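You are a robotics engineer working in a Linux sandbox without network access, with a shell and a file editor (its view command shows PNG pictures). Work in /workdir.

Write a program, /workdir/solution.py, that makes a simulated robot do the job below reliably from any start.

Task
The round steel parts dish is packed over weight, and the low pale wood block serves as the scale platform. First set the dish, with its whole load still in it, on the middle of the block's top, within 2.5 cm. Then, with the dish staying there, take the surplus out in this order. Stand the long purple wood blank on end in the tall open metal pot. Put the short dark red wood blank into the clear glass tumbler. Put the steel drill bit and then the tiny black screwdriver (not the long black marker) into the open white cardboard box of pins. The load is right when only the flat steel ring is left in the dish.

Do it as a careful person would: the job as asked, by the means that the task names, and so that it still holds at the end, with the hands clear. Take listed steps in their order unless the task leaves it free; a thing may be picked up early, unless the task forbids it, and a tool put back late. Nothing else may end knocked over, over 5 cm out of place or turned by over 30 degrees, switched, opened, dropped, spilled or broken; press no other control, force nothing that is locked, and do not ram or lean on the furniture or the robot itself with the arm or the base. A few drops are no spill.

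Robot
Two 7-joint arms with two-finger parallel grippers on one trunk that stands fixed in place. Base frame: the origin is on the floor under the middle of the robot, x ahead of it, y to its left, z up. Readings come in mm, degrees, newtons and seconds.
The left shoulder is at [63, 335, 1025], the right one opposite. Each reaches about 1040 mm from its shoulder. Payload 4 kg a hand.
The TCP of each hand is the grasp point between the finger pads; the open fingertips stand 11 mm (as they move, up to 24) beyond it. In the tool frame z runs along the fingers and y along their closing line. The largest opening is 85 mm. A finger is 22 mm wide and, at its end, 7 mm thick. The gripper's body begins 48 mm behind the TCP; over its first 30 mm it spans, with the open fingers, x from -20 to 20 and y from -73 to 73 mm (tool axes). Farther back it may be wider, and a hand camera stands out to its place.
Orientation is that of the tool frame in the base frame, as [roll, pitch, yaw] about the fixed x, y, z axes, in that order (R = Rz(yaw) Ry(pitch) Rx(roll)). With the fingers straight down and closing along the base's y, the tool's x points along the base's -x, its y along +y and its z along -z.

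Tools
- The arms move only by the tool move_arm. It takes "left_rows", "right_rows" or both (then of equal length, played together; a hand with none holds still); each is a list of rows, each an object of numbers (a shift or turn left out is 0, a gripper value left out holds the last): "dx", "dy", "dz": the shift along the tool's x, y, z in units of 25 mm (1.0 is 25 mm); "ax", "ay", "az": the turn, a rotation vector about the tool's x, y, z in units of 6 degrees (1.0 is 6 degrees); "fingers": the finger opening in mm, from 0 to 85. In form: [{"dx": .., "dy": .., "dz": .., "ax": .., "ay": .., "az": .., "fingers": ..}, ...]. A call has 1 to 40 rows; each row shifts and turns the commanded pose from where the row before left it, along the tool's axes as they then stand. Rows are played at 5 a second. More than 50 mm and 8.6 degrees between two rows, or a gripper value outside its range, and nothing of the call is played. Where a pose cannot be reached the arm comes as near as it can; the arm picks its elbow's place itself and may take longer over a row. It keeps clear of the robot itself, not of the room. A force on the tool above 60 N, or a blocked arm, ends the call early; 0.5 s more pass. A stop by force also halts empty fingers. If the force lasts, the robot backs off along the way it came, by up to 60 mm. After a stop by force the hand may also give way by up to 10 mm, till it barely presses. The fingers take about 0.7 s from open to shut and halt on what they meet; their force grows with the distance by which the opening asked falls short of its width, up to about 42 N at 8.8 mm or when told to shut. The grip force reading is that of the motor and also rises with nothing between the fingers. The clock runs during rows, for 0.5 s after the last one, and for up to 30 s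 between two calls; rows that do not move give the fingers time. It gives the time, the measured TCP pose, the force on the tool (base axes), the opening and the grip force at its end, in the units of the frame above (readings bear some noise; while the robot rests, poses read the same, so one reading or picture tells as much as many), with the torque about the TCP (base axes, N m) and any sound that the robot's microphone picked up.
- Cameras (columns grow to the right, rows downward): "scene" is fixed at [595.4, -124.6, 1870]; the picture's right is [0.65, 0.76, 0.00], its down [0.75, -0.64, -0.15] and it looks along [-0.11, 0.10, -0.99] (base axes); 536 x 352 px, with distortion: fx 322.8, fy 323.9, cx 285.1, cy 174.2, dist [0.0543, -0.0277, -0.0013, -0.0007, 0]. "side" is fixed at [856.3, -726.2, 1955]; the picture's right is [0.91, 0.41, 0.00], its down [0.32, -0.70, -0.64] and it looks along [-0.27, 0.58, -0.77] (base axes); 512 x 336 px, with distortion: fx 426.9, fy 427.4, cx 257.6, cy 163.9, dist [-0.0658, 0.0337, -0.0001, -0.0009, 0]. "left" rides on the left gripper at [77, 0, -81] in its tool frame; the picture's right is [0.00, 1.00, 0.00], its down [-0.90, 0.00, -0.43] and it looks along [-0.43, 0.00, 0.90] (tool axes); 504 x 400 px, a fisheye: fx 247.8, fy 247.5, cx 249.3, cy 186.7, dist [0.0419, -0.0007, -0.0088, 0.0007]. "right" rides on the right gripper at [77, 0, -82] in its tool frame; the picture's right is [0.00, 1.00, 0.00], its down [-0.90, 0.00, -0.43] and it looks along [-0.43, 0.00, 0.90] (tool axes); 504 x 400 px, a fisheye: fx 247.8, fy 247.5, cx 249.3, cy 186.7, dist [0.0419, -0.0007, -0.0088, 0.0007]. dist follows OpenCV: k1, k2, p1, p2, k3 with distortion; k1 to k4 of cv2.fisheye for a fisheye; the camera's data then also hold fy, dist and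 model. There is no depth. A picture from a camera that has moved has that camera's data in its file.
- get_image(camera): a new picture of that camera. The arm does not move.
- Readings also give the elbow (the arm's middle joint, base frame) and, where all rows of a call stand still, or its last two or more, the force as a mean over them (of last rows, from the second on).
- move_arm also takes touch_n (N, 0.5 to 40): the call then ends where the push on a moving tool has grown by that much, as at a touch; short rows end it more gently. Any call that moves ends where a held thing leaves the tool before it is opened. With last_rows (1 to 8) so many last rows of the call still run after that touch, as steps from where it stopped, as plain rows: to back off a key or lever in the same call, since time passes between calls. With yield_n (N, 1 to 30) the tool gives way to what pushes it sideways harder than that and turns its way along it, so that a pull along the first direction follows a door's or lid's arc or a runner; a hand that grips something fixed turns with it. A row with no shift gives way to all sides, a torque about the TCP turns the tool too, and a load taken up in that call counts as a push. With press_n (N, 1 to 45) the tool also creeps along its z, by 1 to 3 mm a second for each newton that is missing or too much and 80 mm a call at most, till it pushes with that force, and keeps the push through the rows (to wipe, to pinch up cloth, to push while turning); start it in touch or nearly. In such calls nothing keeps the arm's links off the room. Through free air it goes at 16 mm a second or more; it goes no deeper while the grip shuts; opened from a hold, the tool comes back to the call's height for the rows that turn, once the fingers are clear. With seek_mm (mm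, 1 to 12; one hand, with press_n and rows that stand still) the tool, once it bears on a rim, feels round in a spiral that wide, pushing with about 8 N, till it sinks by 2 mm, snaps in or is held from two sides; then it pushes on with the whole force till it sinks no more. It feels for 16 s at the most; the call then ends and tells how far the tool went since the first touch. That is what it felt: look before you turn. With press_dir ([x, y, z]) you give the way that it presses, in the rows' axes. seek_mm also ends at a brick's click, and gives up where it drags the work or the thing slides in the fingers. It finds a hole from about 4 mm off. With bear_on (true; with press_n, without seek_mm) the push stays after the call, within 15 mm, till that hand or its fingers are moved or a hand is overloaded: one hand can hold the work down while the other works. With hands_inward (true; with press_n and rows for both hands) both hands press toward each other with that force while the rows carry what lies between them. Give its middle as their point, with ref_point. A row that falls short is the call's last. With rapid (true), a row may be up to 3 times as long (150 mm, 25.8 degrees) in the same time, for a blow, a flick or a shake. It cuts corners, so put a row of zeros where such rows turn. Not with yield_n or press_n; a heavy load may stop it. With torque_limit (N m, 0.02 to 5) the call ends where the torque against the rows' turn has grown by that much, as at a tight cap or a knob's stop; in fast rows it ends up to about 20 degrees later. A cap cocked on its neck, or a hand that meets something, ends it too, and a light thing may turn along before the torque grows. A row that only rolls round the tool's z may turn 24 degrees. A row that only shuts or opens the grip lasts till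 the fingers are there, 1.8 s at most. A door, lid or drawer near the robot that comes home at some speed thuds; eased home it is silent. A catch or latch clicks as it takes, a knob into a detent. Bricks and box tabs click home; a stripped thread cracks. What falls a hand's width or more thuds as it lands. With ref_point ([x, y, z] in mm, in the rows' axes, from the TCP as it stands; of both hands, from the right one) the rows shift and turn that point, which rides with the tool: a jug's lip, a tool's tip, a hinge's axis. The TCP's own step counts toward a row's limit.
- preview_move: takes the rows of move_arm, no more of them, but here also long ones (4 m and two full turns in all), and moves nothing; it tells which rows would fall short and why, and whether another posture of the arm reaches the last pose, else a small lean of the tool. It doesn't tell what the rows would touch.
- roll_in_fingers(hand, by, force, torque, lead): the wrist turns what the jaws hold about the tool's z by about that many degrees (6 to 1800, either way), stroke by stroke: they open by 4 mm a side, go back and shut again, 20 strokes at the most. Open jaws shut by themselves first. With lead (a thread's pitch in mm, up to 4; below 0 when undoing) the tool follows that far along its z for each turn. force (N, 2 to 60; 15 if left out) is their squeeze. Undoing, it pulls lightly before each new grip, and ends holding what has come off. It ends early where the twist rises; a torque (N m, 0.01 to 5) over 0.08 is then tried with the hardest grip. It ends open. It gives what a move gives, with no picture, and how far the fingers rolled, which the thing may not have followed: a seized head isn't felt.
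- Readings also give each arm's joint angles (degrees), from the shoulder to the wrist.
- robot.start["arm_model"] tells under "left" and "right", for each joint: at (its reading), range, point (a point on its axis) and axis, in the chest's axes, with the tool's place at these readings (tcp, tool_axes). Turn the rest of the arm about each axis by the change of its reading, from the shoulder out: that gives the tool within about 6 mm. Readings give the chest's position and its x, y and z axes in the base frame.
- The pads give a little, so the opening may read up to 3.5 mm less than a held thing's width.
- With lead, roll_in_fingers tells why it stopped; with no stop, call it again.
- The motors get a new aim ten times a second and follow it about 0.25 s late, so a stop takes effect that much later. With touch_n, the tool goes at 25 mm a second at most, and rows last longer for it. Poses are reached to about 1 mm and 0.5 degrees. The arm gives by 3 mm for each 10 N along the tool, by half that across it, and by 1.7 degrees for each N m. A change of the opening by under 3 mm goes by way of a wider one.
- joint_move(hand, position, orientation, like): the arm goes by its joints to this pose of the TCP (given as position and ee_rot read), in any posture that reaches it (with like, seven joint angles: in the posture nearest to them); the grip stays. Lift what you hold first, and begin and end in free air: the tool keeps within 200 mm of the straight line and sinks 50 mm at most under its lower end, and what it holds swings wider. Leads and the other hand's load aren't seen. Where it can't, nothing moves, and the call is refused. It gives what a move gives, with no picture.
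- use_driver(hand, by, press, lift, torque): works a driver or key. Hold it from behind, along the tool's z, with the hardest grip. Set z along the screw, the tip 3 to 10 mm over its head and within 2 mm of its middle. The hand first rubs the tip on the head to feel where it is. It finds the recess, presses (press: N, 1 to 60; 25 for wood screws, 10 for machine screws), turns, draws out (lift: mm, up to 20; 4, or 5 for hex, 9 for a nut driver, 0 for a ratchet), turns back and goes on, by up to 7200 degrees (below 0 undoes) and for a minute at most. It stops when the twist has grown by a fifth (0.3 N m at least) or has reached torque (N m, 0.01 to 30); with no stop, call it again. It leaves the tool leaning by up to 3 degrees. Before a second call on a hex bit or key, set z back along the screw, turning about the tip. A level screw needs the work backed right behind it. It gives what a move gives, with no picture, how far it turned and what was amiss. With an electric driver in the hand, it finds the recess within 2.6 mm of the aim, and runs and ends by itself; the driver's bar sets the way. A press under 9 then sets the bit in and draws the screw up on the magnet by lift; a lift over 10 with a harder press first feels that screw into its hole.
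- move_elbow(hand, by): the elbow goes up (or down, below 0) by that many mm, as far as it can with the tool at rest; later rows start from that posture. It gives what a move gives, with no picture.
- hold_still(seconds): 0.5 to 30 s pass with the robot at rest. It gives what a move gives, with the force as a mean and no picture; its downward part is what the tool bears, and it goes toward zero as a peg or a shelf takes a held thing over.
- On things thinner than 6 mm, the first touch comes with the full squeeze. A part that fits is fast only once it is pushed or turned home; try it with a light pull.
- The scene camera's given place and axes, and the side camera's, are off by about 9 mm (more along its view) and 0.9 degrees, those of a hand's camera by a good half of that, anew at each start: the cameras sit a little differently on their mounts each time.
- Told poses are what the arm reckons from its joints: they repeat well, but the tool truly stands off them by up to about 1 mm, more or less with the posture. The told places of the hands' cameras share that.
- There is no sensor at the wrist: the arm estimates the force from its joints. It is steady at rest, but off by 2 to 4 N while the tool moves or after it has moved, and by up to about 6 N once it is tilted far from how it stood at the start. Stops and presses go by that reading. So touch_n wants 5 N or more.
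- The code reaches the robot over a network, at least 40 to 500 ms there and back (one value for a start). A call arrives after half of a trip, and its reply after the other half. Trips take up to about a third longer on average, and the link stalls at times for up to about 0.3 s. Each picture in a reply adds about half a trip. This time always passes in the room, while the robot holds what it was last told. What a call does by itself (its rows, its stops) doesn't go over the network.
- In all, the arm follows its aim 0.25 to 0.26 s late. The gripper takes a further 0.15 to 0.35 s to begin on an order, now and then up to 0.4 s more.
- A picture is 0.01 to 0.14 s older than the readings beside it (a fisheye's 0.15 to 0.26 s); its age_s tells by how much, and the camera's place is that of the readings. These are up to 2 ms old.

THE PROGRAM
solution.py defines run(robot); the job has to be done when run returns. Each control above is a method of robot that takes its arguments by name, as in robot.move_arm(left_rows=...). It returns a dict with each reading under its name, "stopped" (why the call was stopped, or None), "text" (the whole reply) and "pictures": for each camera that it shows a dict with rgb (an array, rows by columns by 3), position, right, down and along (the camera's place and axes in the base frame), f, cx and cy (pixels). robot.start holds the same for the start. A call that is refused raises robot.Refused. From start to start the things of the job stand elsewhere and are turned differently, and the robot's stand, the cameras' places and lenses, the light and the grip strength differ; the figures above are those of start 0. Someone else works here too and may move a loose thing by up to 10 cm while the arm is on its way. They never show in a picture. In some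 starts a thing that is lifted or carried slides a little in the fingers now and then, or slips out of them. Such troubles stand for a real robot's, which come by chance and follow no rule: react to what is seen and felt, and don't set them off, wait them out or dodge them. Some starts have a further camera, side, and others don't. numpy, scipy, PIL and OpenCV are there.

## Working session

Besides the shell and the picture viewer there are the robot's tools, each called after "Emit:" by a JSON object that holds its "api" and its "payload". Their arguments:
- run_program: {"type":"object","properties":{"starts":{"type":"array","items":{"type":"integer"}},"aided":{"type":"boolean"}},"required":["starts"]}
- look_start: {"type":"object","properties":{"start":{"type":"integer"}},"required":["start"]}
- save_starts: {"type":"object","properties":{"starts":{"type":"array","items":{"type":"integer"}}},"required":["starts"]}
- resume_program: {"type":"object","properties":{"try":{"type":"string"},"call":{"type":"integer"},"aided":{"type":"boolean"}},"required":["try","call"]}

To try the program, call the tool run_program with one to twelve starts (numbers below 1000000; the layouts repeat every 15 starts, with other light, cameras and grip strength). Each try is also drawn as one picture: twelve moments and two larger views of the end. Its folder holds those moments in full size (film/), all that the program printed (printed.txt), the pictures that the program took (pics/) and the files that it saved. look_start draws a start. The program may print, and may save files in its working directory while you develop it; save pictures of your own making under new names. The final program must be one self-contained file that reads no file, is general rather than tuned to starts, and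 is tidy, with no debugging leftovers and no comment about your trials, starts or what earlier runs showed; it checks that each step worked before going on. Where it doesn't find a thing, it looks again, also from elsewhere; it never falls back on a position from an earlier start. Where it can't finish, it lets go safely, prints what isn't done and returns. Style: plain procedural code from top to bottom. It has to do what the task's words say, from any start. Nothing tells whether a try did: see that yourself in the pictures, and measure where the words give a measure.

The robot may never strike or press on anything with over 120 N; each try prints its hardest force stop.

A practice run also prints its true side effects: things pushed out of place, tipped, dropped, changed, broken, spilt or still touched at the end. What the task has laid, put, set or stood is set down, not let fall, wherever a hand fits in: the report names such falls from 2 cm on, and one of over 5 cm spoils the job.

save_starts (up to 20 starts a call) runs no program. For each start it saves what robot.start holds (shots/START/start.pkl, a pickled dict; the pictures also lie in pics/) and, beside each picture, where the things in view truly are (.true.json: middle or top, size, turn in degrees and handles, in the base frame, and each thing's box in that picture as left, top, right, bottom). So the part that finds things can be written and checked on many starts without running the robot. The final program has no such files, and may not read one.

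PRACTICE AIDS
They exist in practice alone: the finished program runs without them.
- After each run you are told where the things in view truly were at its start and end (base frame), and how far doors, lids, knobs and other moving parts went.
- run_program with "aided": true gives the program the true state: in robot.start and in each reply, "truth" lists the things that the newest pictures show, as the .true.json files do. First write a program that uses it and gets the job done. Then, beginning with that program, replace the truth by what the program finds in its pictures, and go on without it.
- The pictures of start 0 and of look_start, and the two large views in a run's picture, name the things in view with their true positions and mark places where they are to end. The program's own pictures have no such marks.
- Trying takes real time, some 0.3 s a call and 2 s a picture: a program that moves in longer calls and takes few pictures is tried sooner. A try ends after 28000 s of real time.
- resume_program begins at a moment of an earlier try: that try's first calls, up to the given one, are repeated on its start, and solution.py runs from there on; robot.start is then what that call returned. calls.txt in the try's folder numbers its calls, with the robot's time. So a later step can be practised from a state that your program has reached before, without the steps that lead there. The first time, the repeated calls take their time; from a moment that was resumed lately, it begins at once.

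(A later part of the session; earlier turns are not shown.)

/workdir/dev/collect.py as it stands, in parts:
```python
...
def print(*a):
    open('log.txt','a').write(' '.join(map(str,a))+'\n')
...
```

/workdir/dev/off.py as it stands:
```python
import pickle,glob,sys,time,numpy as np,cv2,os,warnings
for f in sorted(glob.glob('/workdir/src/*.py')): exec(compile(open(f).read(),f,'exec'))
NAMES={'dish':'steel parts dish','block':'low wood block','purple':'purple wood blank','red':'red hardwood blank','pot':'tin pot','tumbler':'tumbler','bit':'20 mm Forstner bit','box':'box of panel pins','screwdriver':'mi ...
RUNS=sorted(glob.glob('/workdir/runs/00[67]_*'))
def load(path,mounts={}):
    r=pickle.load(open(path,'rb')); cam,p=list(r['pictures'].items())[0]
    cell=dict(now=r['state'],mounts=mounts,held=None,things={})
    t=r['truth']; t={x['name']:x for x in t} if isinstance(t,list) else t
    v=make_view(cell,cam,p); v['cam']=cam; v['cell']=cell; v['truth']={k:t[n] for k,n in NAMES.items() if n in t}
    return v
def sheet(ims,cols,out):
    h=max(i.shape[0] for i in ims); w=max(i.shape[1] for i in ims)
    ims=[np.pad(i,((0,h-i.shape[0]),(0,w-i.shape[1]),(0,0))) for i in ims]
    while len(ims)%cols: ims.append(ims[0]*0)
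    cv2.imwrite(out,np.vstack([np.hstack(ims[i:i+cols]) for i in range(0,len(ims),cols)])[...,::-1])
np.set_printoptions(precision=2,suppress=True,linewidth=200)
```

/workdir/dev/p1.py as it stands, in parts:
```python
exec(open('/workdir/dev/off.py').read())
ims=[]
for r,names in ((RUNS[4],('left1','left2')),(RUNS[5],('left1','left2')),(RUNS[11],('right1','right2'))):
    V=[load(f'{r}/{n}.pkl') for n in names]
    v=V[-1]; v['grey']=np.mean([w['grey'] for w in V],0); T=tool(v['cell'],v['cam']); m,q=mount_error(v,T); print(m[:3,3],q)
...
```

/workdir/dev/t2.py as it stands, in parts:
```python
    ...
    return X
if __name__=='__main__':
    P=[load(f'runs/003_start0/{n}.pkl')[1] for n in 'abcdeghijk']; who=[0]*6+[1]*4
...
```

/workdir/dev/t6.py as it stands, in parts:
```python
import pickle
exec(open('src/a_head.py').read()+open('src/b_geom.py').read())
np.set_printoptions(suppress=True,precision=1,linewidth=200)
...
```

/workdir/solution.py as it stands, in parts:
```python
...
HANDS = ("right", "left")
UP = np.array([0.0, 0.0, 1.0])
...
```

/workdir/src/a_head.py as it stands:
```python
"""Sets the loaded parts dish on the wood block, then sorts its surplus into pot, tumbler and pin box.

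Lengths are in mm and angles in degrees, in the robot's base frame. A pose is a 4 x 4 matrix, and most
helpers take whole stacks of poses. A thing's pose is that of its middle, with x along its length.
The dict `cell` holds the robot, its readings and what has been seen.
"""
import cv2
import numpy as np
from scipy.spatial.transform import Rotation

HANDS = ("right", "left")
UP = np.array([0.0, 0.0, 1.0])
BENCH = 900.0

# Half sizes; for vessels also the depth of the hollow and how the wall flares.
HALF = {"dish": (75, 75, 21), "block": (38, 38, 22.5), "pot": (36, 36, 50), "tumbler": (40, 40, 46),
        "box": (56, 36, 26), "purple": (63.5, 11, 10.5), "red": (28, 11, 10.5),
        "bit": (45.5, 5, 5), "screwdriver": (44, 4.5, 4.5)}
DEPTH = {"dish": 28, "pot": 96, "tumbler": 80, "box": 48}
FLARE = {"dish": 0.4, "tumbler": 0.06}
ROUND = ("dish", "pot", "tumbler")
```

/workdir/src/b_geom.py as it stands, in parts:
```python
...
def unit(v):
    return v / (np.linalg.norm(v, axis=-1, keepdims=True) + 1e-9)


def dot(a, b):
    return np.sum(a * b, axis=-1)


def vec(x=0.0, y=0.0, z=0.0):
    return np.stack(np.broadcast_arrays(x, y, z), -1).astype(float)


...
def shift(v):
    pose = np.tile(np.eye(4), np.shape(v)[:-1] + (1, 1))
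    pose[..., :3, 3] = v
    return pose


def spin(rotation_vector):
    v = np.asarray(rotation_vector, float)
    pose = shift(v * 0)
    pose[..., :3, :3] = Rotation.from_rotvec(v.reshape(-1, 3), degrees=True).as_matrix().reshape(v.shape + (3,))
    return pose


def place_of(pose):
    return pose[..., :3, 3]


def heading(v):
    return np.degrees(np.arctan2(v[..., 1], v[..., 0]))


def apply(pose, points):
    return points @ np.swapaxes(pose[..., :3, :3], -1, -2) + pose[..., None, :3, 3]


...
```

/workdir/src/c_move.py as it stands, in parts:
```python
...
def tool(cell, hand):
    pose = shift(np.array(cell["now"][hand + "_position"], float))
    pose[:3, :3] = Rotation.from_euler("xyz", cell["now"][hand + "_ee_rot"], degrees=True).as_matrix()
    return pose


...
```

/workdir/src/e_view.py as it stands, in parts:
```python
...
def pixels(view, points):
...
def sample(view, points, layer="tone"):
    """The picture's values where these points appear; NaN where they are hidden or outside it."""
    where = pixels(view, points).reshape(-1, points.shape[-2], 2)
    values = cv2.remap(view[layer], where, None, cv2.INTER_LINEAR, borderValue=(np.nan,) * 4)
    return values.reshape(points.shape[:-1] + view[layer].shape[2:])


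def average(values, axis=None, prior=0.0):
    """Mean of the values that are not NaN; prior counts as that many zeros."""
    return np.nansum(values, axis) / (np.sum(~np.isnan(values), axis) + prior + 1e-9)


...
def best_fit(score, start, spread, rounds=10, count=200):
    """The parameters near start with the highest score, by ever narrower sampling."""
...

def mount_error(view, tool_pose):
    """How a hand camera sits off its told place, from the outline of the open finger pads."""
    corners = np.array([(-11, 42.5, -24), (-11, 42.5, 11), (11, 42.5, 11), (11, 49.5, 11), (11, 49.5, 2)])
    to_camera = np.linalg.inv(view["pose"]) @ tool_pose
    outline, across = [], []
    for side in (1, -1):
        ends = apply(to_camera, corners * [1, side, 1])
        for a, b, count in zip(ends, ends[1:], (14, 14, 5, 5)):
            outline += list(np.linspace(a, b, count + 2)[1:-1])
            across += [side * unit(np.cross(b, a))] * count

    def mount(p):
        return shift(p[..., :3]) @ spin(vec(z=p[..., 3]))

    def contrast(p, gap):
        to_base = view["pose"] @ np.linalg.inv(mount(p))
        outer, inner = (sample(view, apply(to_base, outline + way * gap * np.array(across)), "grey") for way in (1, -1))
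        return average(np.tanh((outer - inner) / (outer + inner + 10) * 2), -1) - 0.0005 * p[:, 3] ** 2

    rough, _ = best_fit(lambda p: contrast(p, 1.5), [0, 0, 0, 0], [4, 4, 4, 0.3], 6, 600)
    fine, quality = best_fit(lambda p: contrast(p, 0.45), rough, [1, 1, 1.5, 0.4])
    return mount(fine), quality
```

View /workdir/viz/a.png

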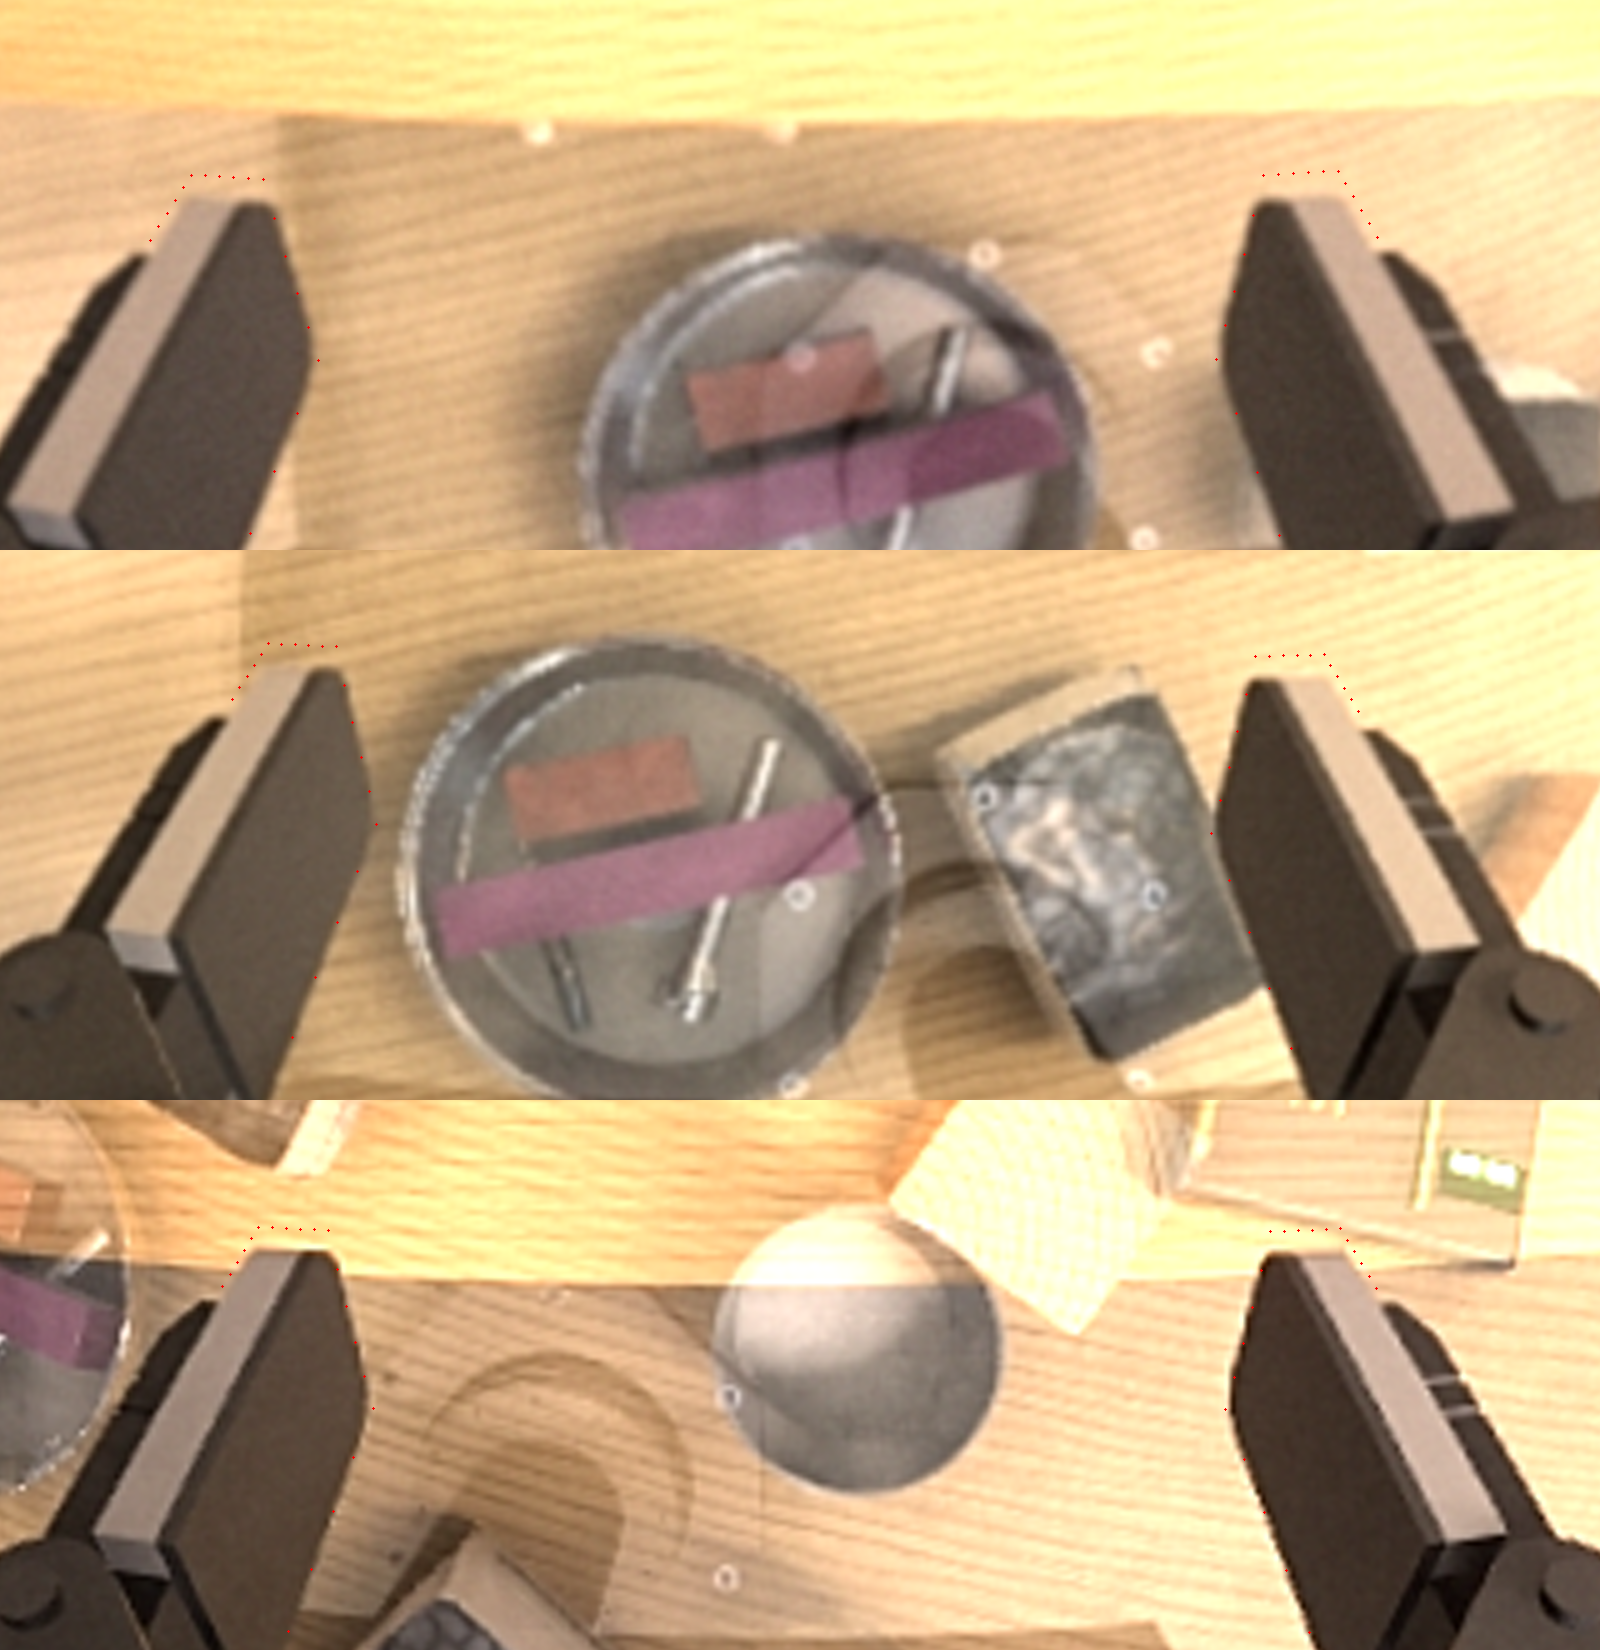

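```bash
cd /workdir && cat > src/f_find.py <<'EOF'


# ---------------------------------------------------------------- finding the dish, the block and the vessels

def standing(p):
    """Upright poses from x, y, z and yaw."""
    return shift(p[..., :3]) @ spin(vec(z=p[..., 3]))


def top_edge(name):
    """48 points round a thing's top edge, and their outward directions."""
    if name in ROUND:
        outward = spin(vec(z=np.arange(48) * 7.5))[:, :3, 0]
        return (outward + UP) * np.subtract(HALF[name], (1, 1, 0.5)), outward
    outward = spin(vec(z=np.arange(48) // 12 * 90))[:, :3, 0]
    along = np.cross(UP, outward) * np.tile(np.linspace(-0.9, 0.9, 12), 4)[:, None]
    return (outward + along + UP) * HALF[name], outward


def change(a, b):
    return np.tanh(np.sqrt((a - b) ** 2 @ np.float32([1, 12, 12])) / 0.3)


def edge_fit(views, name, poses, blur=1.0):
    """How well the pictures show an edge all round the thing's top, from 0 to about 1."""
    edge, outward = top_edge(name)
    marks = []
    for view in views:
        gap = blur * 1.5 * np.linalg.norm(place_of(poses[0]) - place_of(view["pose"])) / view["f"]
        on, outer, inner, onward = (sample(view, apply(poses, edge + gap * way))
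                                    for way in (0, outward, -outward, np.cross(UP, outward)))
        marks.append((change(on, outer) + change(on, inner)) / 2 - 0.5 * change(on, onward))
    sides = average(np.reshape(marks, (len(views), -1, 4, 12)), (0, 3), 3)
    return 0.7 * sides.mean(-1) + 0.3 * sides.min(-1)


def edge_peaks(views, name, z, low, high, count):
    """Likely x, y, z, yaw of a thing within a rectangle, from the pictures laid flat at the height of its top."""
    step, pad = 2.0, 44
    xs, ys = (np.arange(a - pad * step, b + pad * step, step) for a, b in zip(low, high))
    angles = np.radians(np.arange(12) * 15)[:, None, None]
    total, seen = 0, 0.5
    for view in views:
        flat = sample(view, vec(xs[:, None], ys, z + HALF[name][2])) * np.float32([1, 3.5, 3.5])
        gx, gy = np.gradient(flat, axis=(0, 1))
        xx, yy, xy = (cv2.GaussianBlur(dot(a, b), (5, 5), 0.8) for a, b in ((gx, gx), (gy, gy), (gx, gy)))
        lead = (xx - yy) * np.float32(np.cos(2 * angles)) + 2 * xy * np.float32(np.sin(2 * angles))
        total = total + np.nan_to_num(np.maximum(lead, 0) / np.sqrt((xx + yy + 0.01) * (xx + yy + 1e-4)))
        seen = seen + ~np.isnan(xx)
    marks = np.float32(total / seen)
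    edge, outward = top_edge(name)
    yaws = [0] if name in ROUND else np.arange(0, 180 if name == "box" else 90, 5)
    scores = []
    for turn in spin(vec(z=yaws)):
        offsets = np.rint(apply(turn, edge)[:, :2] / step).astype(int)
        bins = np.rint(heading(apply(turn, outward)) / 15).astype(int) % 12
        parts = [marks[k, pad + i:i - pad, pad + j:j - pad] for (i, j), k in zip(offsets, bins)]
        sides = np.array([sum(parts[first:first + 12]) for first in range(0, 48, 12)])
        scores.append(sides.mean(0) + sides.min(0))
    score, peaks = np.max(scores, 0), []
    for _ in range(count):
        i, j = np.unravel_index(score.argmax(), score.shape)
        peaks.append([xs[pad + i], ys[pad + j], z, yaws[np.argmax([s[i, j] for s in scores])]])
        score[max(i - 6, 0):i + 7, max(j - 6, 0):j + 7] = -1
    return peaks
EOF
cat > dev/p2.py <<'EOF'
exec(open('/workdir/dev/off.py').read())
def calib(r):
    M={}
    for h in HANDS:
        V=[load(f'{r}/{h}{i}.pkl') for i in (1,2)]; v=V[-1]; v['grey']=np.mean([w['grey'] for w in V],0); M[h]=mount_error(v,tool(v['cell'],h))[0]
    return M
if __name__=='__main__':
  for r in RUNS:
    M=calib(r); V=[load(f'{r}/{n}.pkl',M) for n in ('left1','left2','right1','right2')]
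    s=r[-2:]; t=time.time()
    for name in ('dish','block','pot','tumbler','box'):
        c=np.array(V[-1]['truth'][name]['centre']); P=edge_peaks(V,name,BENCH+HALF[name][2],(400,-600),(1020,400),6)
        F=[best_fit(lambda p:edge_fit(V,name,standing(p)),p,[3,3,0,3*(name not in ROUND)],4,60) for p in P]
        d=[np.linalg.norm(p[:2]-c[:2]) for p,q in F]; ok=[i for i in range(6) if d[i]<10]; bad=[F[i][1] for i in range(6) if d[i]>=10]
        s+=f" |{name[:3]} "+(f"#{ok[0]} {d[ok[0]]:3.1f} {F[ok[0]][1]:.2f}/{max(bad):.2f}" if ok else 'MISSED')
    print(s,round(time.time()-t,1))
EOF
python3 dev/p2.py
```

```text
16 |dis #0 2.3 0.67/0.29 |blo #0 2.2 0.50/0.53 |pot #0 2.3 0.69/0.61 |tum #2 4.0 0.44/0.51 |box #1 6.8 0.29/0.38 2.6
17 |dis #0 4.0 0.62/0.34 |blo #0 2.9 0.48/0.49 |pot #0 2.8 0.70/0.66 |tum #2 3.0 0.42/0.55 |box MISSED 2.5
18 |dis #0 1.2 0.69/0.35 |blo #1 1.9 0.46/0.56 |pot #0 2.0 0.71/0.61 |tum #1 0.9 0.51/0.54 |box #2 6.5 0.33/0.45 2.5
19 |dis #0 1.9 0.68/0.29 |blo #1 1.4 0.56/0.57 |pot #0 0.3 0.70/0.62 |tum #2 0.8 0.52/0.48 |box #3 2.6 0.33/0.46 2.7
20 |dis #0 3.2 0.68/0.34 |blo #0 3.1 0.51/0.47 |pot #0 3.3 0.70/0.51 |tum #2 3.7 0.38/0.55 |box #0 8.5 0.28/0.34 2.7
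21 |dis #0 0.7 0.67/0.31 |blo #0 1.7 0.54/0.52 |pot #0 4.0 0.70/0.65 |tum #2 1.2 0.46/0.47 |box #1 5.5 0.36/0.38 2.8Traceback (most recent call last):
  File "/workdir/dev/p2.py", line 15, in <module>
    s+=f" |{name[:3]} "+(f"#{ok[0]} {d[ok[0]]:3.1f} {F[ok[0]][1]:.2f}/{max(bad):.2f}" if ok else 'MISSED')
                                                                       ~~~^^^^^
ValueError: max() iterable argument is empty
```

```bash
cd /workdir && cat > dev/p3.py <<'EOF'
exec(open('/workdir/dev/p2.py').read().split("if __name__")[0])
ims=[]
for r in RUNS[:12]:
    M=calib(r); v=load(f'{r}/pins.pkl',M); t=v['truth']['box']
    T=standing(np.array([*t['centre'],t['yaw']])); e,o=top_edge('box'); uv=pixels(v,apply(T,e)); c=uv.mean(0).astype(int)
    im=cv2.resize(v['rgb'],None,fx=3,fy=3,interpolation=cv2.INTER_CUBIC)
    for p in uv: cv2.circle(im,tuple((p*3+1).round().astype(int)),1,(255,0,0),-1)
    ims.append(im[(c[1]-65)*3:(c[1]+65)*3,(c[0]-65)*3:(c[0]+65)*3])
sheet(ims,4,'viz/a.png')
EOF
python3 dev/p3.py
```

```text
(no output)
```

View /workdir/viz/a.png

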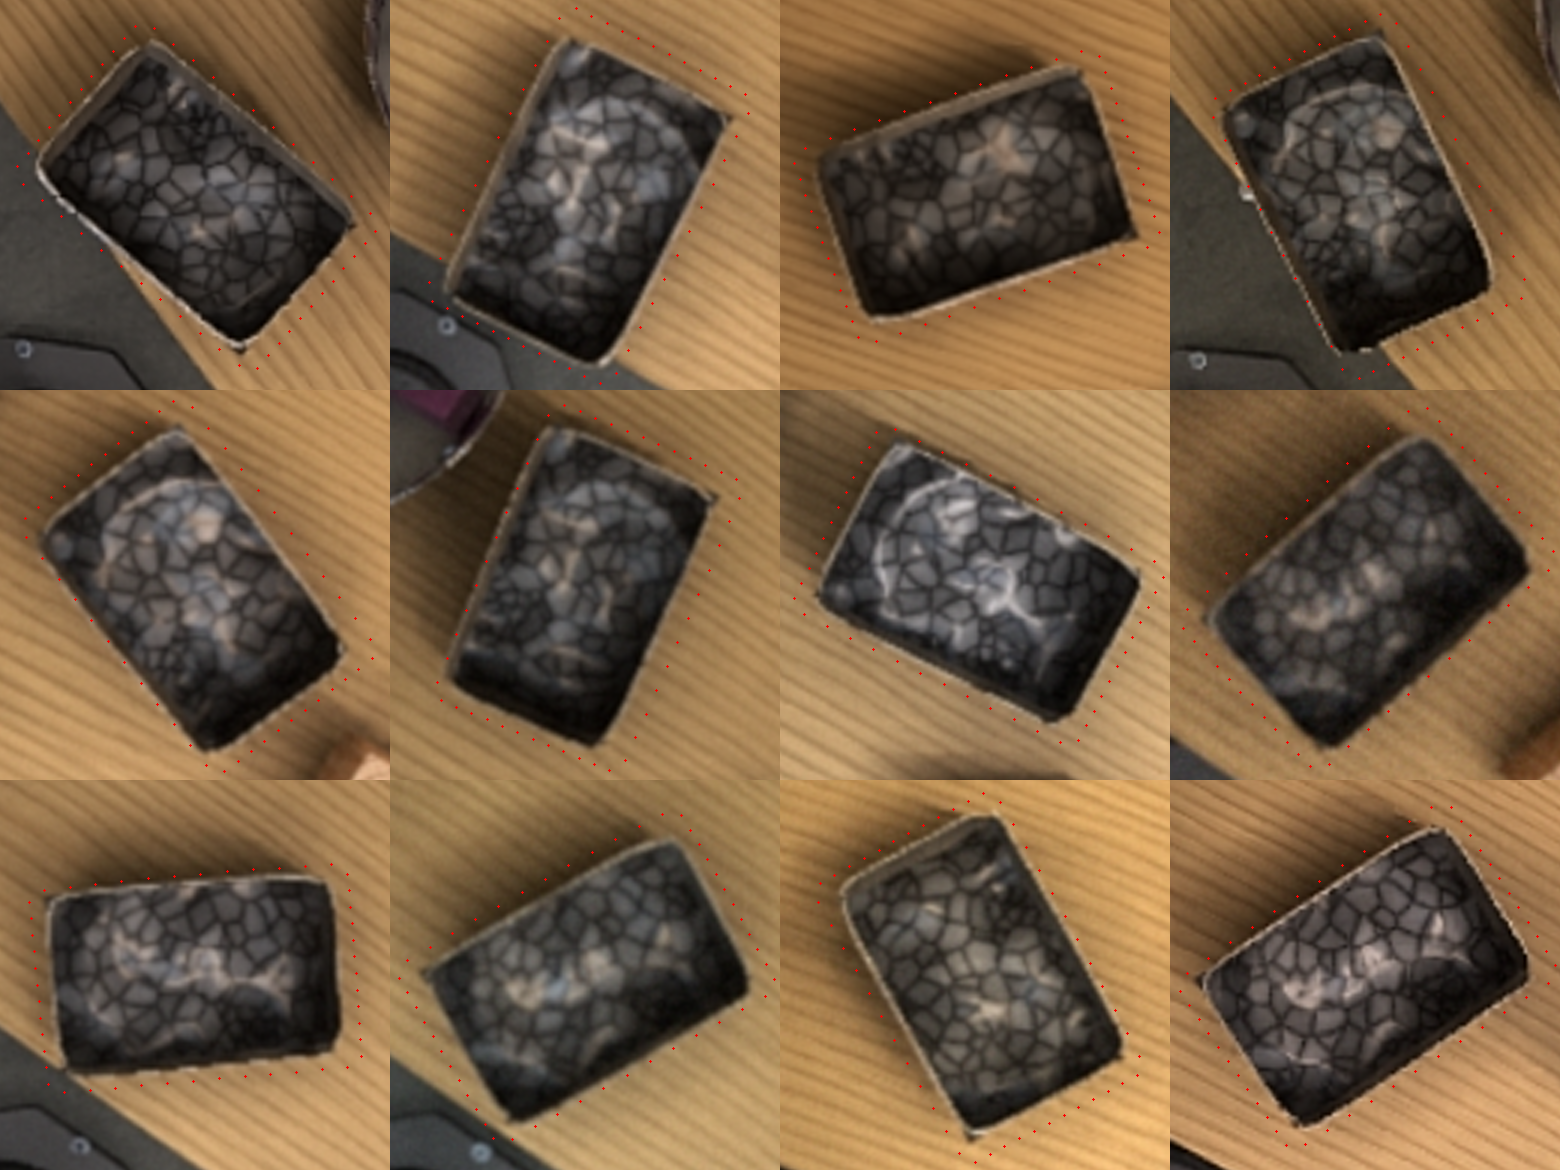

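```bash
cd /workdir && cat > dev/p4.py <<'EOF'
exec(open('/workdir/dev/p2.py').read().split("if __name__")[0])
from scipy.optimize import minimize
OBJ=('dish','block','pot','tumbler','box')
TOP={n:np.array(HALF[n],float) for n in OBJ}; TOP['box'][:2]=52,32.5
for n in ROUND: TOP[n]-=(1,1,.5)
def top_edge(name):
    if name in ROUND:
        outward = spin(vec(z=np.arange(48) * 7.5))[:, :3, 0]
        return (outward + UP) * TOP[name], outward
    outward = spin(vec(z=np.arange(48) // 12 * 90))[:, :3, 0]
    along = np.cross(UP, outward) * np.tile(np.linspace(-0.9, 0.9, 12), 4)[:, None]
    return (outward + along + UP) * TOP[name], outward
def mnt(p): return shift(p[...,:3])@spin(p[...,3:])
def tp(v,n): t=v['truth'][n]; return standing(np.array([*t['centre'][:2],BENCH+HALF[n][2],t['yaw']]))
def sc(V,p,objs=OBJ,blur=1):
    s=0
    for v in V:
        D=v['pose']@np.linalg.inv(mnt(p))@np.linalg.inv(v['pose'])
        for n in objs: s=s+edge_fit([v],n,D@tp(v,n),blur)
    return s
D={};X={}
for r in RUNS:
    M=calib(r)
    for h,names in (('left',('left1','left2')),('right',('right1','right2','dish','pot','pins','block','tumbler'))):
        V=[load(f'{r}/{n}.pkl',M) for n in names]
        for v in V: v['pose']=v['pose']@np.linalg.inv(M[h]); v.pop('cell')
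        D[r,h]=V; X[r,h]=np.r_[M[h][:3,3],0,0,0]
for it in range(2):
    for k,V in D.items():
        if k[1]=='left' and it==0: continue
        if it==0 or k[1]=='left': X[k]=best_fit(lambda p:sc(V,p,blur=2.5)-0.01*(p[:,3:]**2).sum(1),X[k],[2,2,3,.3,.3,.3],6,100)[0]
        X[k]=best_fit(lambda p:sc(V,p)-0.01*(p[:,3:]**2).sum(1),X[k],[1.2,1.2,1.5,.25,.25,.25],12,100)[0]
    for n in OBJ:
        def f(t):
            TOP[n]=np.array([t[0],t[0] if n!='box' else t[2],t[1]]); return -sum(sc(V,X[k][None],(n,))[0] for k,V in D.items() if k[1]=='right')
        t0=TOP[n][[0,2,1]][:3 if n=='box' else 2]; o=minimize(f,t0,method='Nelder-Mead',options=dict(initial_simplex=np.vstack([t0,t0+np.eye(len(t0))]),xatol=.1,fatol=.02)); f(o.x); print(n,TOP[n],o.fun)
pickle.dump(X,open('dev/truecal.pkl','wb'))
A=np.array([X[r,'right'] for r in RUNS]); print(A); print(A.mean(0),A.std(0))
EOF
time python3 dev/p4.py
```

```text
dish [75.3  75.3  19.49] -45.101527514101754
block [38.22 38.22 22.15] -33.81500312555822
pot [35.64 35.64 48.27] -35.66647511249431
tumbler [38.98 38.98 45.47] -26.80341006062845
box [49.21 31.47 28.28] -36.09445727177723
dish [75.28 75.28 19.53] -45.35945879562288
block [38.22 38.22 22.01] -33.80833609642609
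pot [35.6  35.6  48.29] -35.80469951882925
tumbler [38.98 38.98 45.47] -26.973520347580667
box [49.16 31.35 28.6 ] -36.69246044709912
[[-0.77  8.14 -2.65  0.12  0.22 -0.26]
 [-2.09  4.92  4.26  0.76 -0.38 -0.48]
 [-0.68  1.74  1.91  0.39  0.28  0.06]
 [ 8.7  -1.03 -2.01 -0.07  0.3   0.11]
 [ 0.46  0.84  2.38  0.4   0.4   0.28]
 [-1.2  -7.43 -2.5  -0.15  0.44 -0.23]
 [ 1.81 -1.58 -0.62 -0.25 -0.14  0.21]
 [-4.72 -0.01  4.39  0.17  0.02 -0.  ]
 [-0.86  3.96 -1.86 -0.75  0.16  0.  ]
 [ 2.78  1.07  1.47  0.02 -0.41 -0.06]
 [ 0.06  5.35 -0.73 -0.12  0.17  0.18]
 [-1.91 -0.97  4.16 -0.43  0.33 -0.21]
 [ 4.22 -1.57  0.69 -0.83  0.5  -0.05]
 [ 1.21  2.25  1.07  0.06  0.32 -0.06]
 [ 4.72  0.31  0.31  0.06 -0.53  0.33]]
[ 0.78  1.07  0.69 -0.04  0.11 -0.01] [3.19 3.56 2.35 0.41 0.32 0.21]
real	1m18.349s
user	1m16.224s
sys	0m1.831s
```

```bash
cd /workdir && cat > dev/p5.py <<'EOF'
exec(open('/workdir/dev/off.py').read())
X=pickle.load(open('dev/truecal.pkl','rb'))
def mnt(p): return shift(p[...,:3])@spin(p[...,3:])
V=[load(f'{r}/{n}.pkl',{'right':mnt(X[r,'right'])}) for r in RUNS for n in ('right2','pot','dish')]
ims=[]; z=np.arange(16,-34,-.1)
for side in (1,-1):
    for face in 'xy':
        if face=='x': u=np.arange(36,62,.1); P=vec(11,side*u[None],z[:,None])
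        else: u=np.arange(-18,18,.1); P=vec(u[None],side*42.5,z[:,None])
        A=np.array([sample(v,apply(tool(v['cell'],'right'),P.reshape(-1,3)).reshape(P.shape),'rgb') for v in V]).astype(float)
        im=np.clip(A.mean(0)*1.7,0,255).astype(np.uint8).copy()
        for k in range(-30,20,5):
            i=int((16-k)*10); im[i,::6]=255,0,0; cv2.putText(im,str(k),(0,i),0,.4,(0,0,255))
        for k in range(int(np.ceil(u[0]/5)*5),int(u[-1]),5):
            j=int((k-u[0])*10); im[::6,j]=255,0,0; cv2.putText(im,str(k),(j,10),0,.4,(0,0,255))
        ims.append(im)
sheet(ims,4,'viz/a.png')
EOF
time python3 dev/p5.py
```

```text
real	0m4.663s
user	0m6.711s
sys	0m0.869s
```

View /workdir/viz/a.png

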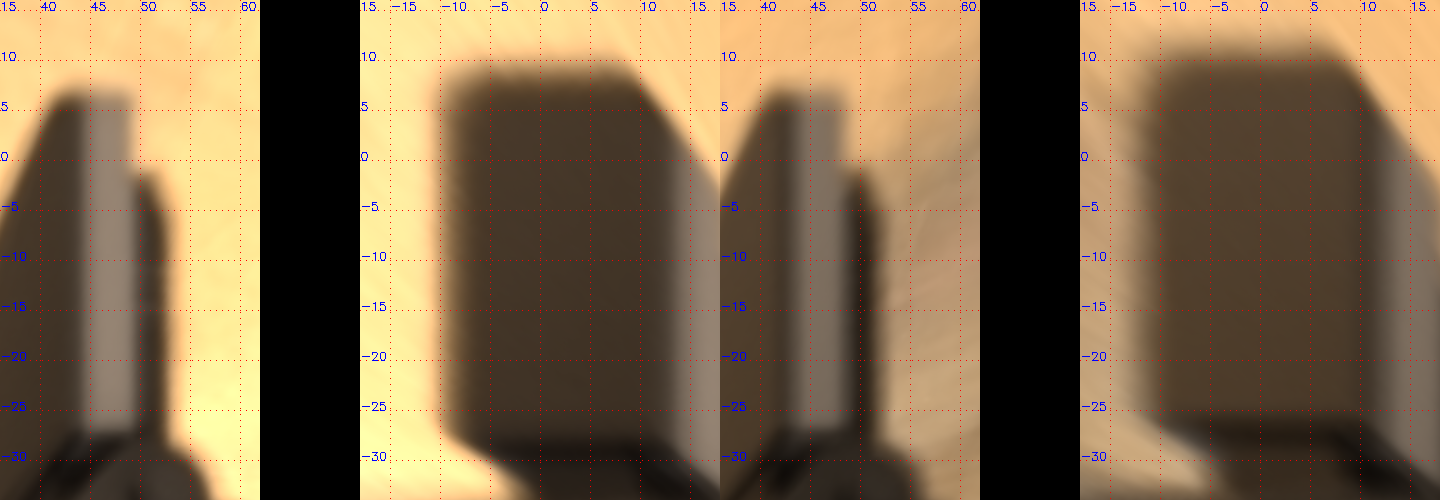

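```bash
cd /workdir && python3 - <<'EOF'
s=open('src/e_view.py').read()
a=s.index('def mount_error')
s=s[:a]+'''def mount_error(view, tool_pose):
    """How a hand camera sits off its told place, from the dark-to-light edges of the open finger pads."""
    edges = np.array([[(-10, 42.5, -24), (-10, 42.5, 8)], [(-9, 42.5, 9.3), (7, 42.5, 9.3)],
                      [(11, 42, 7.2), (11, 47, 7.2)], [(11, 43.7, 6), (11, 43.7, -26)],
                      [(11, 48.8, -26), (11, 48.8, -3)], [(11, 44.5, -27.2), (11, 48, -27.2)],
                      [(11, 52.4, -6), (11, 52.4, -26)]])
    ends = apply(np.linalg.inv(view["pose"]) @ tool_pose, np.concatenate([edges, edges[:, ::-1] * [1, -1, 1]]))
    outline = np.linspace(ends[:, 0], ends[:, 1], 6).reshape(-1, 3)
    across = np.tile(unit(np.cross(ends[:, 1], ends[:, 0])), (6, 1))

    def contrast(p, gap):
        to_base = view["pose"] @ np.linalg.inv(standing(p))
        light, dark = (sample(view, apply(to_base, outline + way * gap * across), "grey") for way in (1, -1))
        return average(np.tanh((light - dark) / (light + dark + 10) * 2), -1) - 0.002 * p[:, 3] ** 2

    rough, _ = best_fit(lambda p: contrast(p, 1.6), [0, 0, 0, 0], [4.5, 4.5, 4.5, 0.2], 6, 2000)
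    return standing(best_fit(lambda p: contrast(p, 0.5), rough, [1, 1, 1.5, 0.3], 12, 300)[0])
'''
open('src/e_view.py','w').write(s)
s=open('src/f_find.py').read()
st='''def standing(p):
    """Upright poses from x, y, z and yaw."""
    return shift(p[..., :3]) @ spin(vec(z=p[..., 3]))


'''
s=s.replace(st,'')
s=s.replace("return (outward + UP) * np.subtract(HALF[name], (1, 1, 0.5)), outward","return (outward + UP) * RIM[name], outward").replace("return (outward + along + UP) * HALF[name], outward","return (outward + along + UP) * RIM[name], outward")
open('src/f_find.py','w').write(s)
s=open('src/b_geom.py').read()
s=s.replace('def place_of(',st+'def place_of(')
open('src/b_geom.py','w').write(s)
s=open('src/a_head.py').read()
s+='''# Where the top edge shows in pictures, as half sizes.
RIM = {"dish": (75.3, 75.3, 19.5), "block": (38.2, 38.2, 22), "pot": (35.6, 35.6, 48.3), "tumbler": (39, 39, 45.5),
       "box": (49.5, 31.5, 28)}
'''
open('src/a_head.py','w').write(s)
s=open('dev/p2.py').read()
s=s.replace("mount_error(v,tool(v['cell'],h))[0]","mount_error(v,tool(v['cell'],h))").replace("max(bad)","max(bad+[0])")
open('dev/p2.py','w').write(s)
EOF
cat > dev/p6.py <<'EOF'
exec(open('/workdir/dev/p2.py').read().split("if __name__")[0])
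E={}
for r in RUNS:
    M=calib(r); s=r[-2:]
    for name,f in (('dish','dish'),('block','block'),('pot','pot'),('tumbler','tumbler'),('box','pins')):
        V=[load(f'{r}/{f}.pkl',M)]; t=V[0]['truth'][name]; c=np.array([*t['centre'][:2],BENCH+HALF[name][2],t['yaw']])
        p,q=best_fit(lambda p:edge_fit(V,name,standing(p),2),c+[3,-3,0,3],[4,4,0,3],4,100)
        p,q=best_fit(lambda p:edge_fit(V,name,standing(p)),p,[1.5,1.5,0,1.5],6,100)
        s+=f" |{p[0]-c[0]:4.1f} {p[1]-c[1]:4.1f} {q:.2f}"+('' if name in ROUND else f' {p[3]-c[3]:4.1f}'); E.setdefault(name,[]).append(p-c)
    print(s)
for n,e in E.items(): print(n,np.mean(e,0),np.std(e,0))
EOF
time python3 dev/p6.py; python3 dev/p2.py
```

```text
16 |-1.1  2.0 0.64 |-0.5  1.1 0.48 -0.4 | 0.4  1.1 0.69 | 1.3  1.9 0.59 |-0.1  2.2 0.56 -3.1
17 |-1.6 -2.0 0.61 |-2.4 -0.7 0.46  1.1 |-1.3 -0.2 0.68 |-0.5 -0.3 0.53 |-1.9  1.2 0.58  0.8
18 |-1.3  0.8 0.64 |-1.1 -0.1 0.49  0.1 |-0.1 -0.5 0.70 | 0.6 -0.3 0.60 | 1.1  2.4 0.59  1.0
19 |-1.4  2.9 0.62 |-0.6  2.4 0.48  0.4 | 0.3  2.9 0.68 | 1.5  1.7 0.58 |-1.5  2.1 0.55 -1.3
20 |-2.0  0.2 0.63 |-1.2 -0.0 0.46  0.1 |-0.3  1.5 0.67 | 0.2  1.2 0.57 |-2.9  0.3 0.57 -1.1
21 |-1.8  1.9 0.62 |-1.2  1.4 0.48  0.4 |-2.3  1.4 0.65 | 0.3  1.1 0.58 |-1.6  4.4 0.56 -1.8
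22 |-0.5  1.1 0.63 | 0.4 -0.0 0.47  0.8 |-0.8  1.4 0.68 | 0.5  1.2 0.57 | 0.1 -0.1 0.62 -0.2
23 | 0.5 -0.2 0.60 |-0.0  0.2 0.42  1.1 |-1.5 -1.2 0.63 | 0.6  0.9 0.53 | 0.2 -0.3 0.57  0.3
24 | 1.7  3.0 0.64 | 2.5  1.6 0.48  0.2 | 1.7  1.4 0.69 | 3.6  0.2 0.58 | 1.4  1.5 0.57 -1.3
25 | 0.2 -0.0 0.59 |-0.5 -0.1 0.45  0.4 | 0.4  0.9 0.67 |-0.2 -0.3 0.55 | 0.7 -0.7 0.61 -0.1
26 |-0.6  2.1 0.63 | 0.9  0.3 0.47 -0.5 | 0.5  0.7 0.67 | 1.7  0.2 0.54 | 2.5  1.3 0.58  1.4
27 | 0.2  2.0 0.62 | 1.2  1.1 0.51 -0.4 | 1.2  1.4 0.69 | 0.8 -0.1 0.60 | 1.3  0.9 0.58 -0.1
28 | 1.5  4.8 0.63 | 2.5  3.3 0.49  0.7 | 1.8  2.7 0.69 | 3.1  1.9 0.61 | 2.8  2.5 0.58  0.2
29 | 1.4  0.2 0.61 |-0.0 -0.1 0.44 -0.3 | 0.3 -0.5 0.67 | 0.3 -0.8 0.58 | 0.4 -0.7 0.56 -2.4
30 | 0.9  0.3 0.61 | 0.2 -0.9 0.48  0.6 | 0.6  0.2 0.70 | 0.2 -2.1 0.60 | 3.5  1.2 0.57 -0.5
dish [-0.27  1.26  0.    6.99] [1.21 1.59 0.   2.13]
block [0.02 0.64 0.   0.28] [1.3  1.12 0.   0.49]
pot [0.06 0.88 0.   5.48] [1.12 1.11 0.   2.61]
tumbler [0.93 0.42 0.   5.36] [1.1  1.09 0.   1.73]
box [ 0.4   1.21  0.   -0.55] [1.76 1.35 0.   1.23]
16 |dis #0 3.5 0.70/0.30 |blo #0 2.3 0.53/0.54 |pot #0 4.6 0.67/0.62 |tum #2 1.9 0.44/0.50 |box #0 5.1 0.55/0.37 2.4
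17 |dis #0 3.1 0.65/0.42 |blo #0 3.6 0.47/0.51 |pot #0 2.2 0.69/0.66 |tum #2 4.3 0.40/0.54 |box #0 2.2 0.52/0.35 2.4
18 |dis #0 1.4 0.72/0.32 |blo #1 2.0 0.45/0.58 |pot #0 0.7 0.71/0.60 |tum #1 0.8 0.48/0.53 |box #0 2.4 0.62/0.35 2.4
19 |dis #0 2.7 0.67/0.33 |blo #1 1.8 0.50/0.60 |pot #0 1.8 0.69/0.63 |tum #2 1.3 0.50/0.49 |box #0 4.4 0.51/0.37 2.4
20 |dis #0 3.2 0.69/0.33 |blo #0 3.3 0.54/0.47 |pot #0 2.6 0.71/0.51 |tum #2 3.4 0.38/0.54 |box #0 4.5 0.57/0.36 2.6
21 |dis #0 1.3 0.68/0.34 |blo #0 1.6 0.54/0.56 |pot #0 3.0 0.67/0.65 |tum #2 2.1 0.38/0.46 |box #0 6.0 0.53/0.34 2.4
22 |dis #0 2.6 0.69/0.00 |blo #0 0.9 0.46/0.50 |pot #0 1.4 0.72/0.64 |tum #2 1.1 0.45/0.55 |box #0 2.7 0.57/0.32 2.9
23 |dis #0 1.2 0.70/0.24 |blo #0 0.8 0.53/0.57 |pot #0 2.7 0.64/0.63 |tum #2 1.7 0.49/0.53 |box #0 2.0 0.57/0.38 2.4
24 |dis #0 3.1 0.66/0.00 |blo #1 3.5 0.44/0.60 |pot #0 4.6 0.62/0.65 |tum #2 4.0 0.46/0.50 |box #0 2.3 0.51/0.39 2.9
25 |dis #0 0.6 0.63/0.33 |blo #0 0.5 0.52/0.57 |pot #0 1.0 0.71/0.61 |tum #2 0.9 0.37/0.53 |box #0 2.1 0.55/0.36 3.0
26 |dis #0 3.1 0.70/0.26 |blo #0 2.3 0.53/0.55 |pot #0 1.0 0.72/0.61 |tum #1 2.7 0.53/0.53 |box #0 3.4 0.58/0.40 2.6
27 |dis #0 3.5 0.67/0.26 |blo #1 3.4 0.49/0.55 |pot #0 2.5 0.74/0.67 |tum #2 1.0 0.51/0.51 |box #0 2.3 0.59/0.38 2.5
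28 |dis #0 5.9 0.60/0.52 |blo #1 4.6 0.48/0.60 |pot #1 7.2 0.49/0.63 |tum #1 3.4 0.39/0.48 |box #0 4.7 0.47/0.39 2.5
29 |dis #0 3.9 0.69/0.00 |blo #1 1.8 0.40/0.56 |pot #0 1.9 0.74/0.61 |tum #2 3.3 0.37/0.56 |box #0 1.9 0.59/0.38 2.4
30 |dis #0 1.4 0.62/0.35 |blo #0 1.8 0.47/0.54 |pot #0 0.8 0.74/0.61 |tum #2 2.2 0.41/0.54 |box #0 1.5 0.49/0.32 2.4
real	0m13.299s
user	0m11.449s
sys	0m2.293s
```

```bash
cd /workdir && cat > dev/p7.py <<'EOF'
exec(open('/workdir/dev/p2.py').read().split("if __name__")[0])
S={}
for r in RUNS:
    M=calib(r); V=[load(f'{r}/{n}.pkl',M) for n in ('left1','left2','right1','right2','dish','pot','pins','block','tumbler')]
    tr=V[-1]['truth']
    T={n:standing(np.array([*tr[n]['centre'][:2],BENCH+HALF[n][2],tr[n]['yaw']])) for n in RIM}
    for v in V:
        for n in list(RIM)+['tin']:
            if n=='tin': e=top_edge('pot')[0]*[1,1,0]+[*np.add(tr['dish']['centre'][:2],(-40,230)),936]; t=pickle.load(open(f'{r}/left1.pkl','rb'))['truth']; t=[x for k,x in t.items() if 'wax' in k]; 
            if n=='tin':
                if not t: continue
                pose=shift(vec(*t[0]['centre'][:2],936-48.3)); e,o=top_edge('pot')
            else: pose=T[n]; e,o=top_edge(n)
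            ins=sample(v,apply(pose,np.concatenate([e*[k,k,1] for k in (.3,.55,.8)]))); out=sample(v,apply(pose,e+o*12))
            if np.isnan(ins).mean()>0.2 or np.isnan(out).mean()>0.5: continue
            S.setdefault(n,[]).append(np.r_[np.nanmedian(ins,0),np.nanstd(ins[:,0]),np.nanmedian(ins,0)-np.nanmedian(out,0)])
for n,a in S.items():
    print(n,len(a)); print(np.percentile(a,[1,10,50,90,99],axis=0))
EOF
time python3 dev/p7.py; python3 -c "
import pickle;t=pickle.load(open('/workdir/runs/007_start22/scene.pkl','rb'))['truth'];print(list(t))"
```

```text
dish 101
[[-0.92 -0.12 -0.44  0.26 -0.67 -0.12 -0.45]
 [-0.85 -0.11 -0.41  0.29 -0.64 -0.11 -0.41]
 [-0.71 -0.02 -0.36  0.34 -0.55 -0.02 -0.35]
 [-0.59  0.07 -0.33  0.39 -0.44  0.07 -0.32]
 [-0.49  0.11 -0.32  0.44 -0.3   0.11 -0.3 ]]
block 83
[[ 0.04 -0.14 -0.19  0.01  0.12 -0.12 -0.18]
 [ 0.1  -0.09 -0.17  0.01  0.15 -0.07 -0.16]
 [ 0.23 -0.01 -0.15  0.03  0.22 -0.02 -0.14]
 [ 0.32 -0.   -0.14  0.07  0.34 -0.01 -0.12]
 [ 0.38  0.   -0.13  0.08  0.53 -0.   -0.11]]
tumbler 78
[[-0.21 -0.18 -0.31  0.02 -0.22 -0.12 -0.17]
 [-0.15 -0.04 -0.07  0.03 -0.16 -0.01 -0.04]
 [ 0.07 -0.01 -0.05  0.07 -0.02 -0.   -0.01]
 [ 0.21 -0.   -0.01  0.13  0.06  0.01  0.  ]
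 [ 0.28  0.01 -0.    0.31  0.11  0.02  0.02]]
box 82
[[-1.03 -0.21 -0.39  0.15 -1.12 -0.19 -0.37]
 [-0.88 -0.19 -0.38  0.23 -0.87 -0.19 -0.36]
 [-0.66 -0.17 -0.36  0.35 -0.59 -0.16 -0.33]
 [-0.5  -0.12 -0.29  0.5  -0.38 -0.05 -0.12]
 [-0.4  -0.07 -0.23  0.58 -0.21  0.05  0.06]]
tin 40
[[-0.2  -0.18 -0.31  0.    0.08 -0.17 -0.3 ]
 [-0.16 -0.16 -0.31  0.01  0.12 -0.17 -0.3 ]
 [-0.08 -0.15 -0.29  0.01  0.2  -0.16 -0.28]
 [ 0.01 -0.14 -0.27  0.01  0.26 -0.14 -0.26]
 [ 0.08 -0.13 -0.27  0.02  0.28 -0.13 -0.2 ]]
pot 75
[[-1.31 -0.23 -0.37  0.11 -1.39 -0.24 -0.39]
 [-1.17 -0.21 -0.36  0.14 -1.14 -0.22 -0.37]
 [-0.93 -0.19 -0.33  0.2  -0.83 -0.2  -0.34]
 [-0.55 -0.16 -0.31  0.29 -0.52 -0.17 -0.29]
 [-0.42 -0.14 -0.29  0.38 -0.28 -0.13 -0.26]]
['steel parts dish', 'low wood block', 'purple wood blank', 'tin pot', 'red hardwood blank', 'tumbler', '20 mm Forstner bit', 'box of panel pins', 'mini screwdriver', 'opener plate', 'wax tin lid', 'wax tin', 'primer tin', 'cotton rag', 'black marker cap', 'black marker', 'battery charger']
real	0m12.662s
user	0m12.416s
sys	0m0.727s
```

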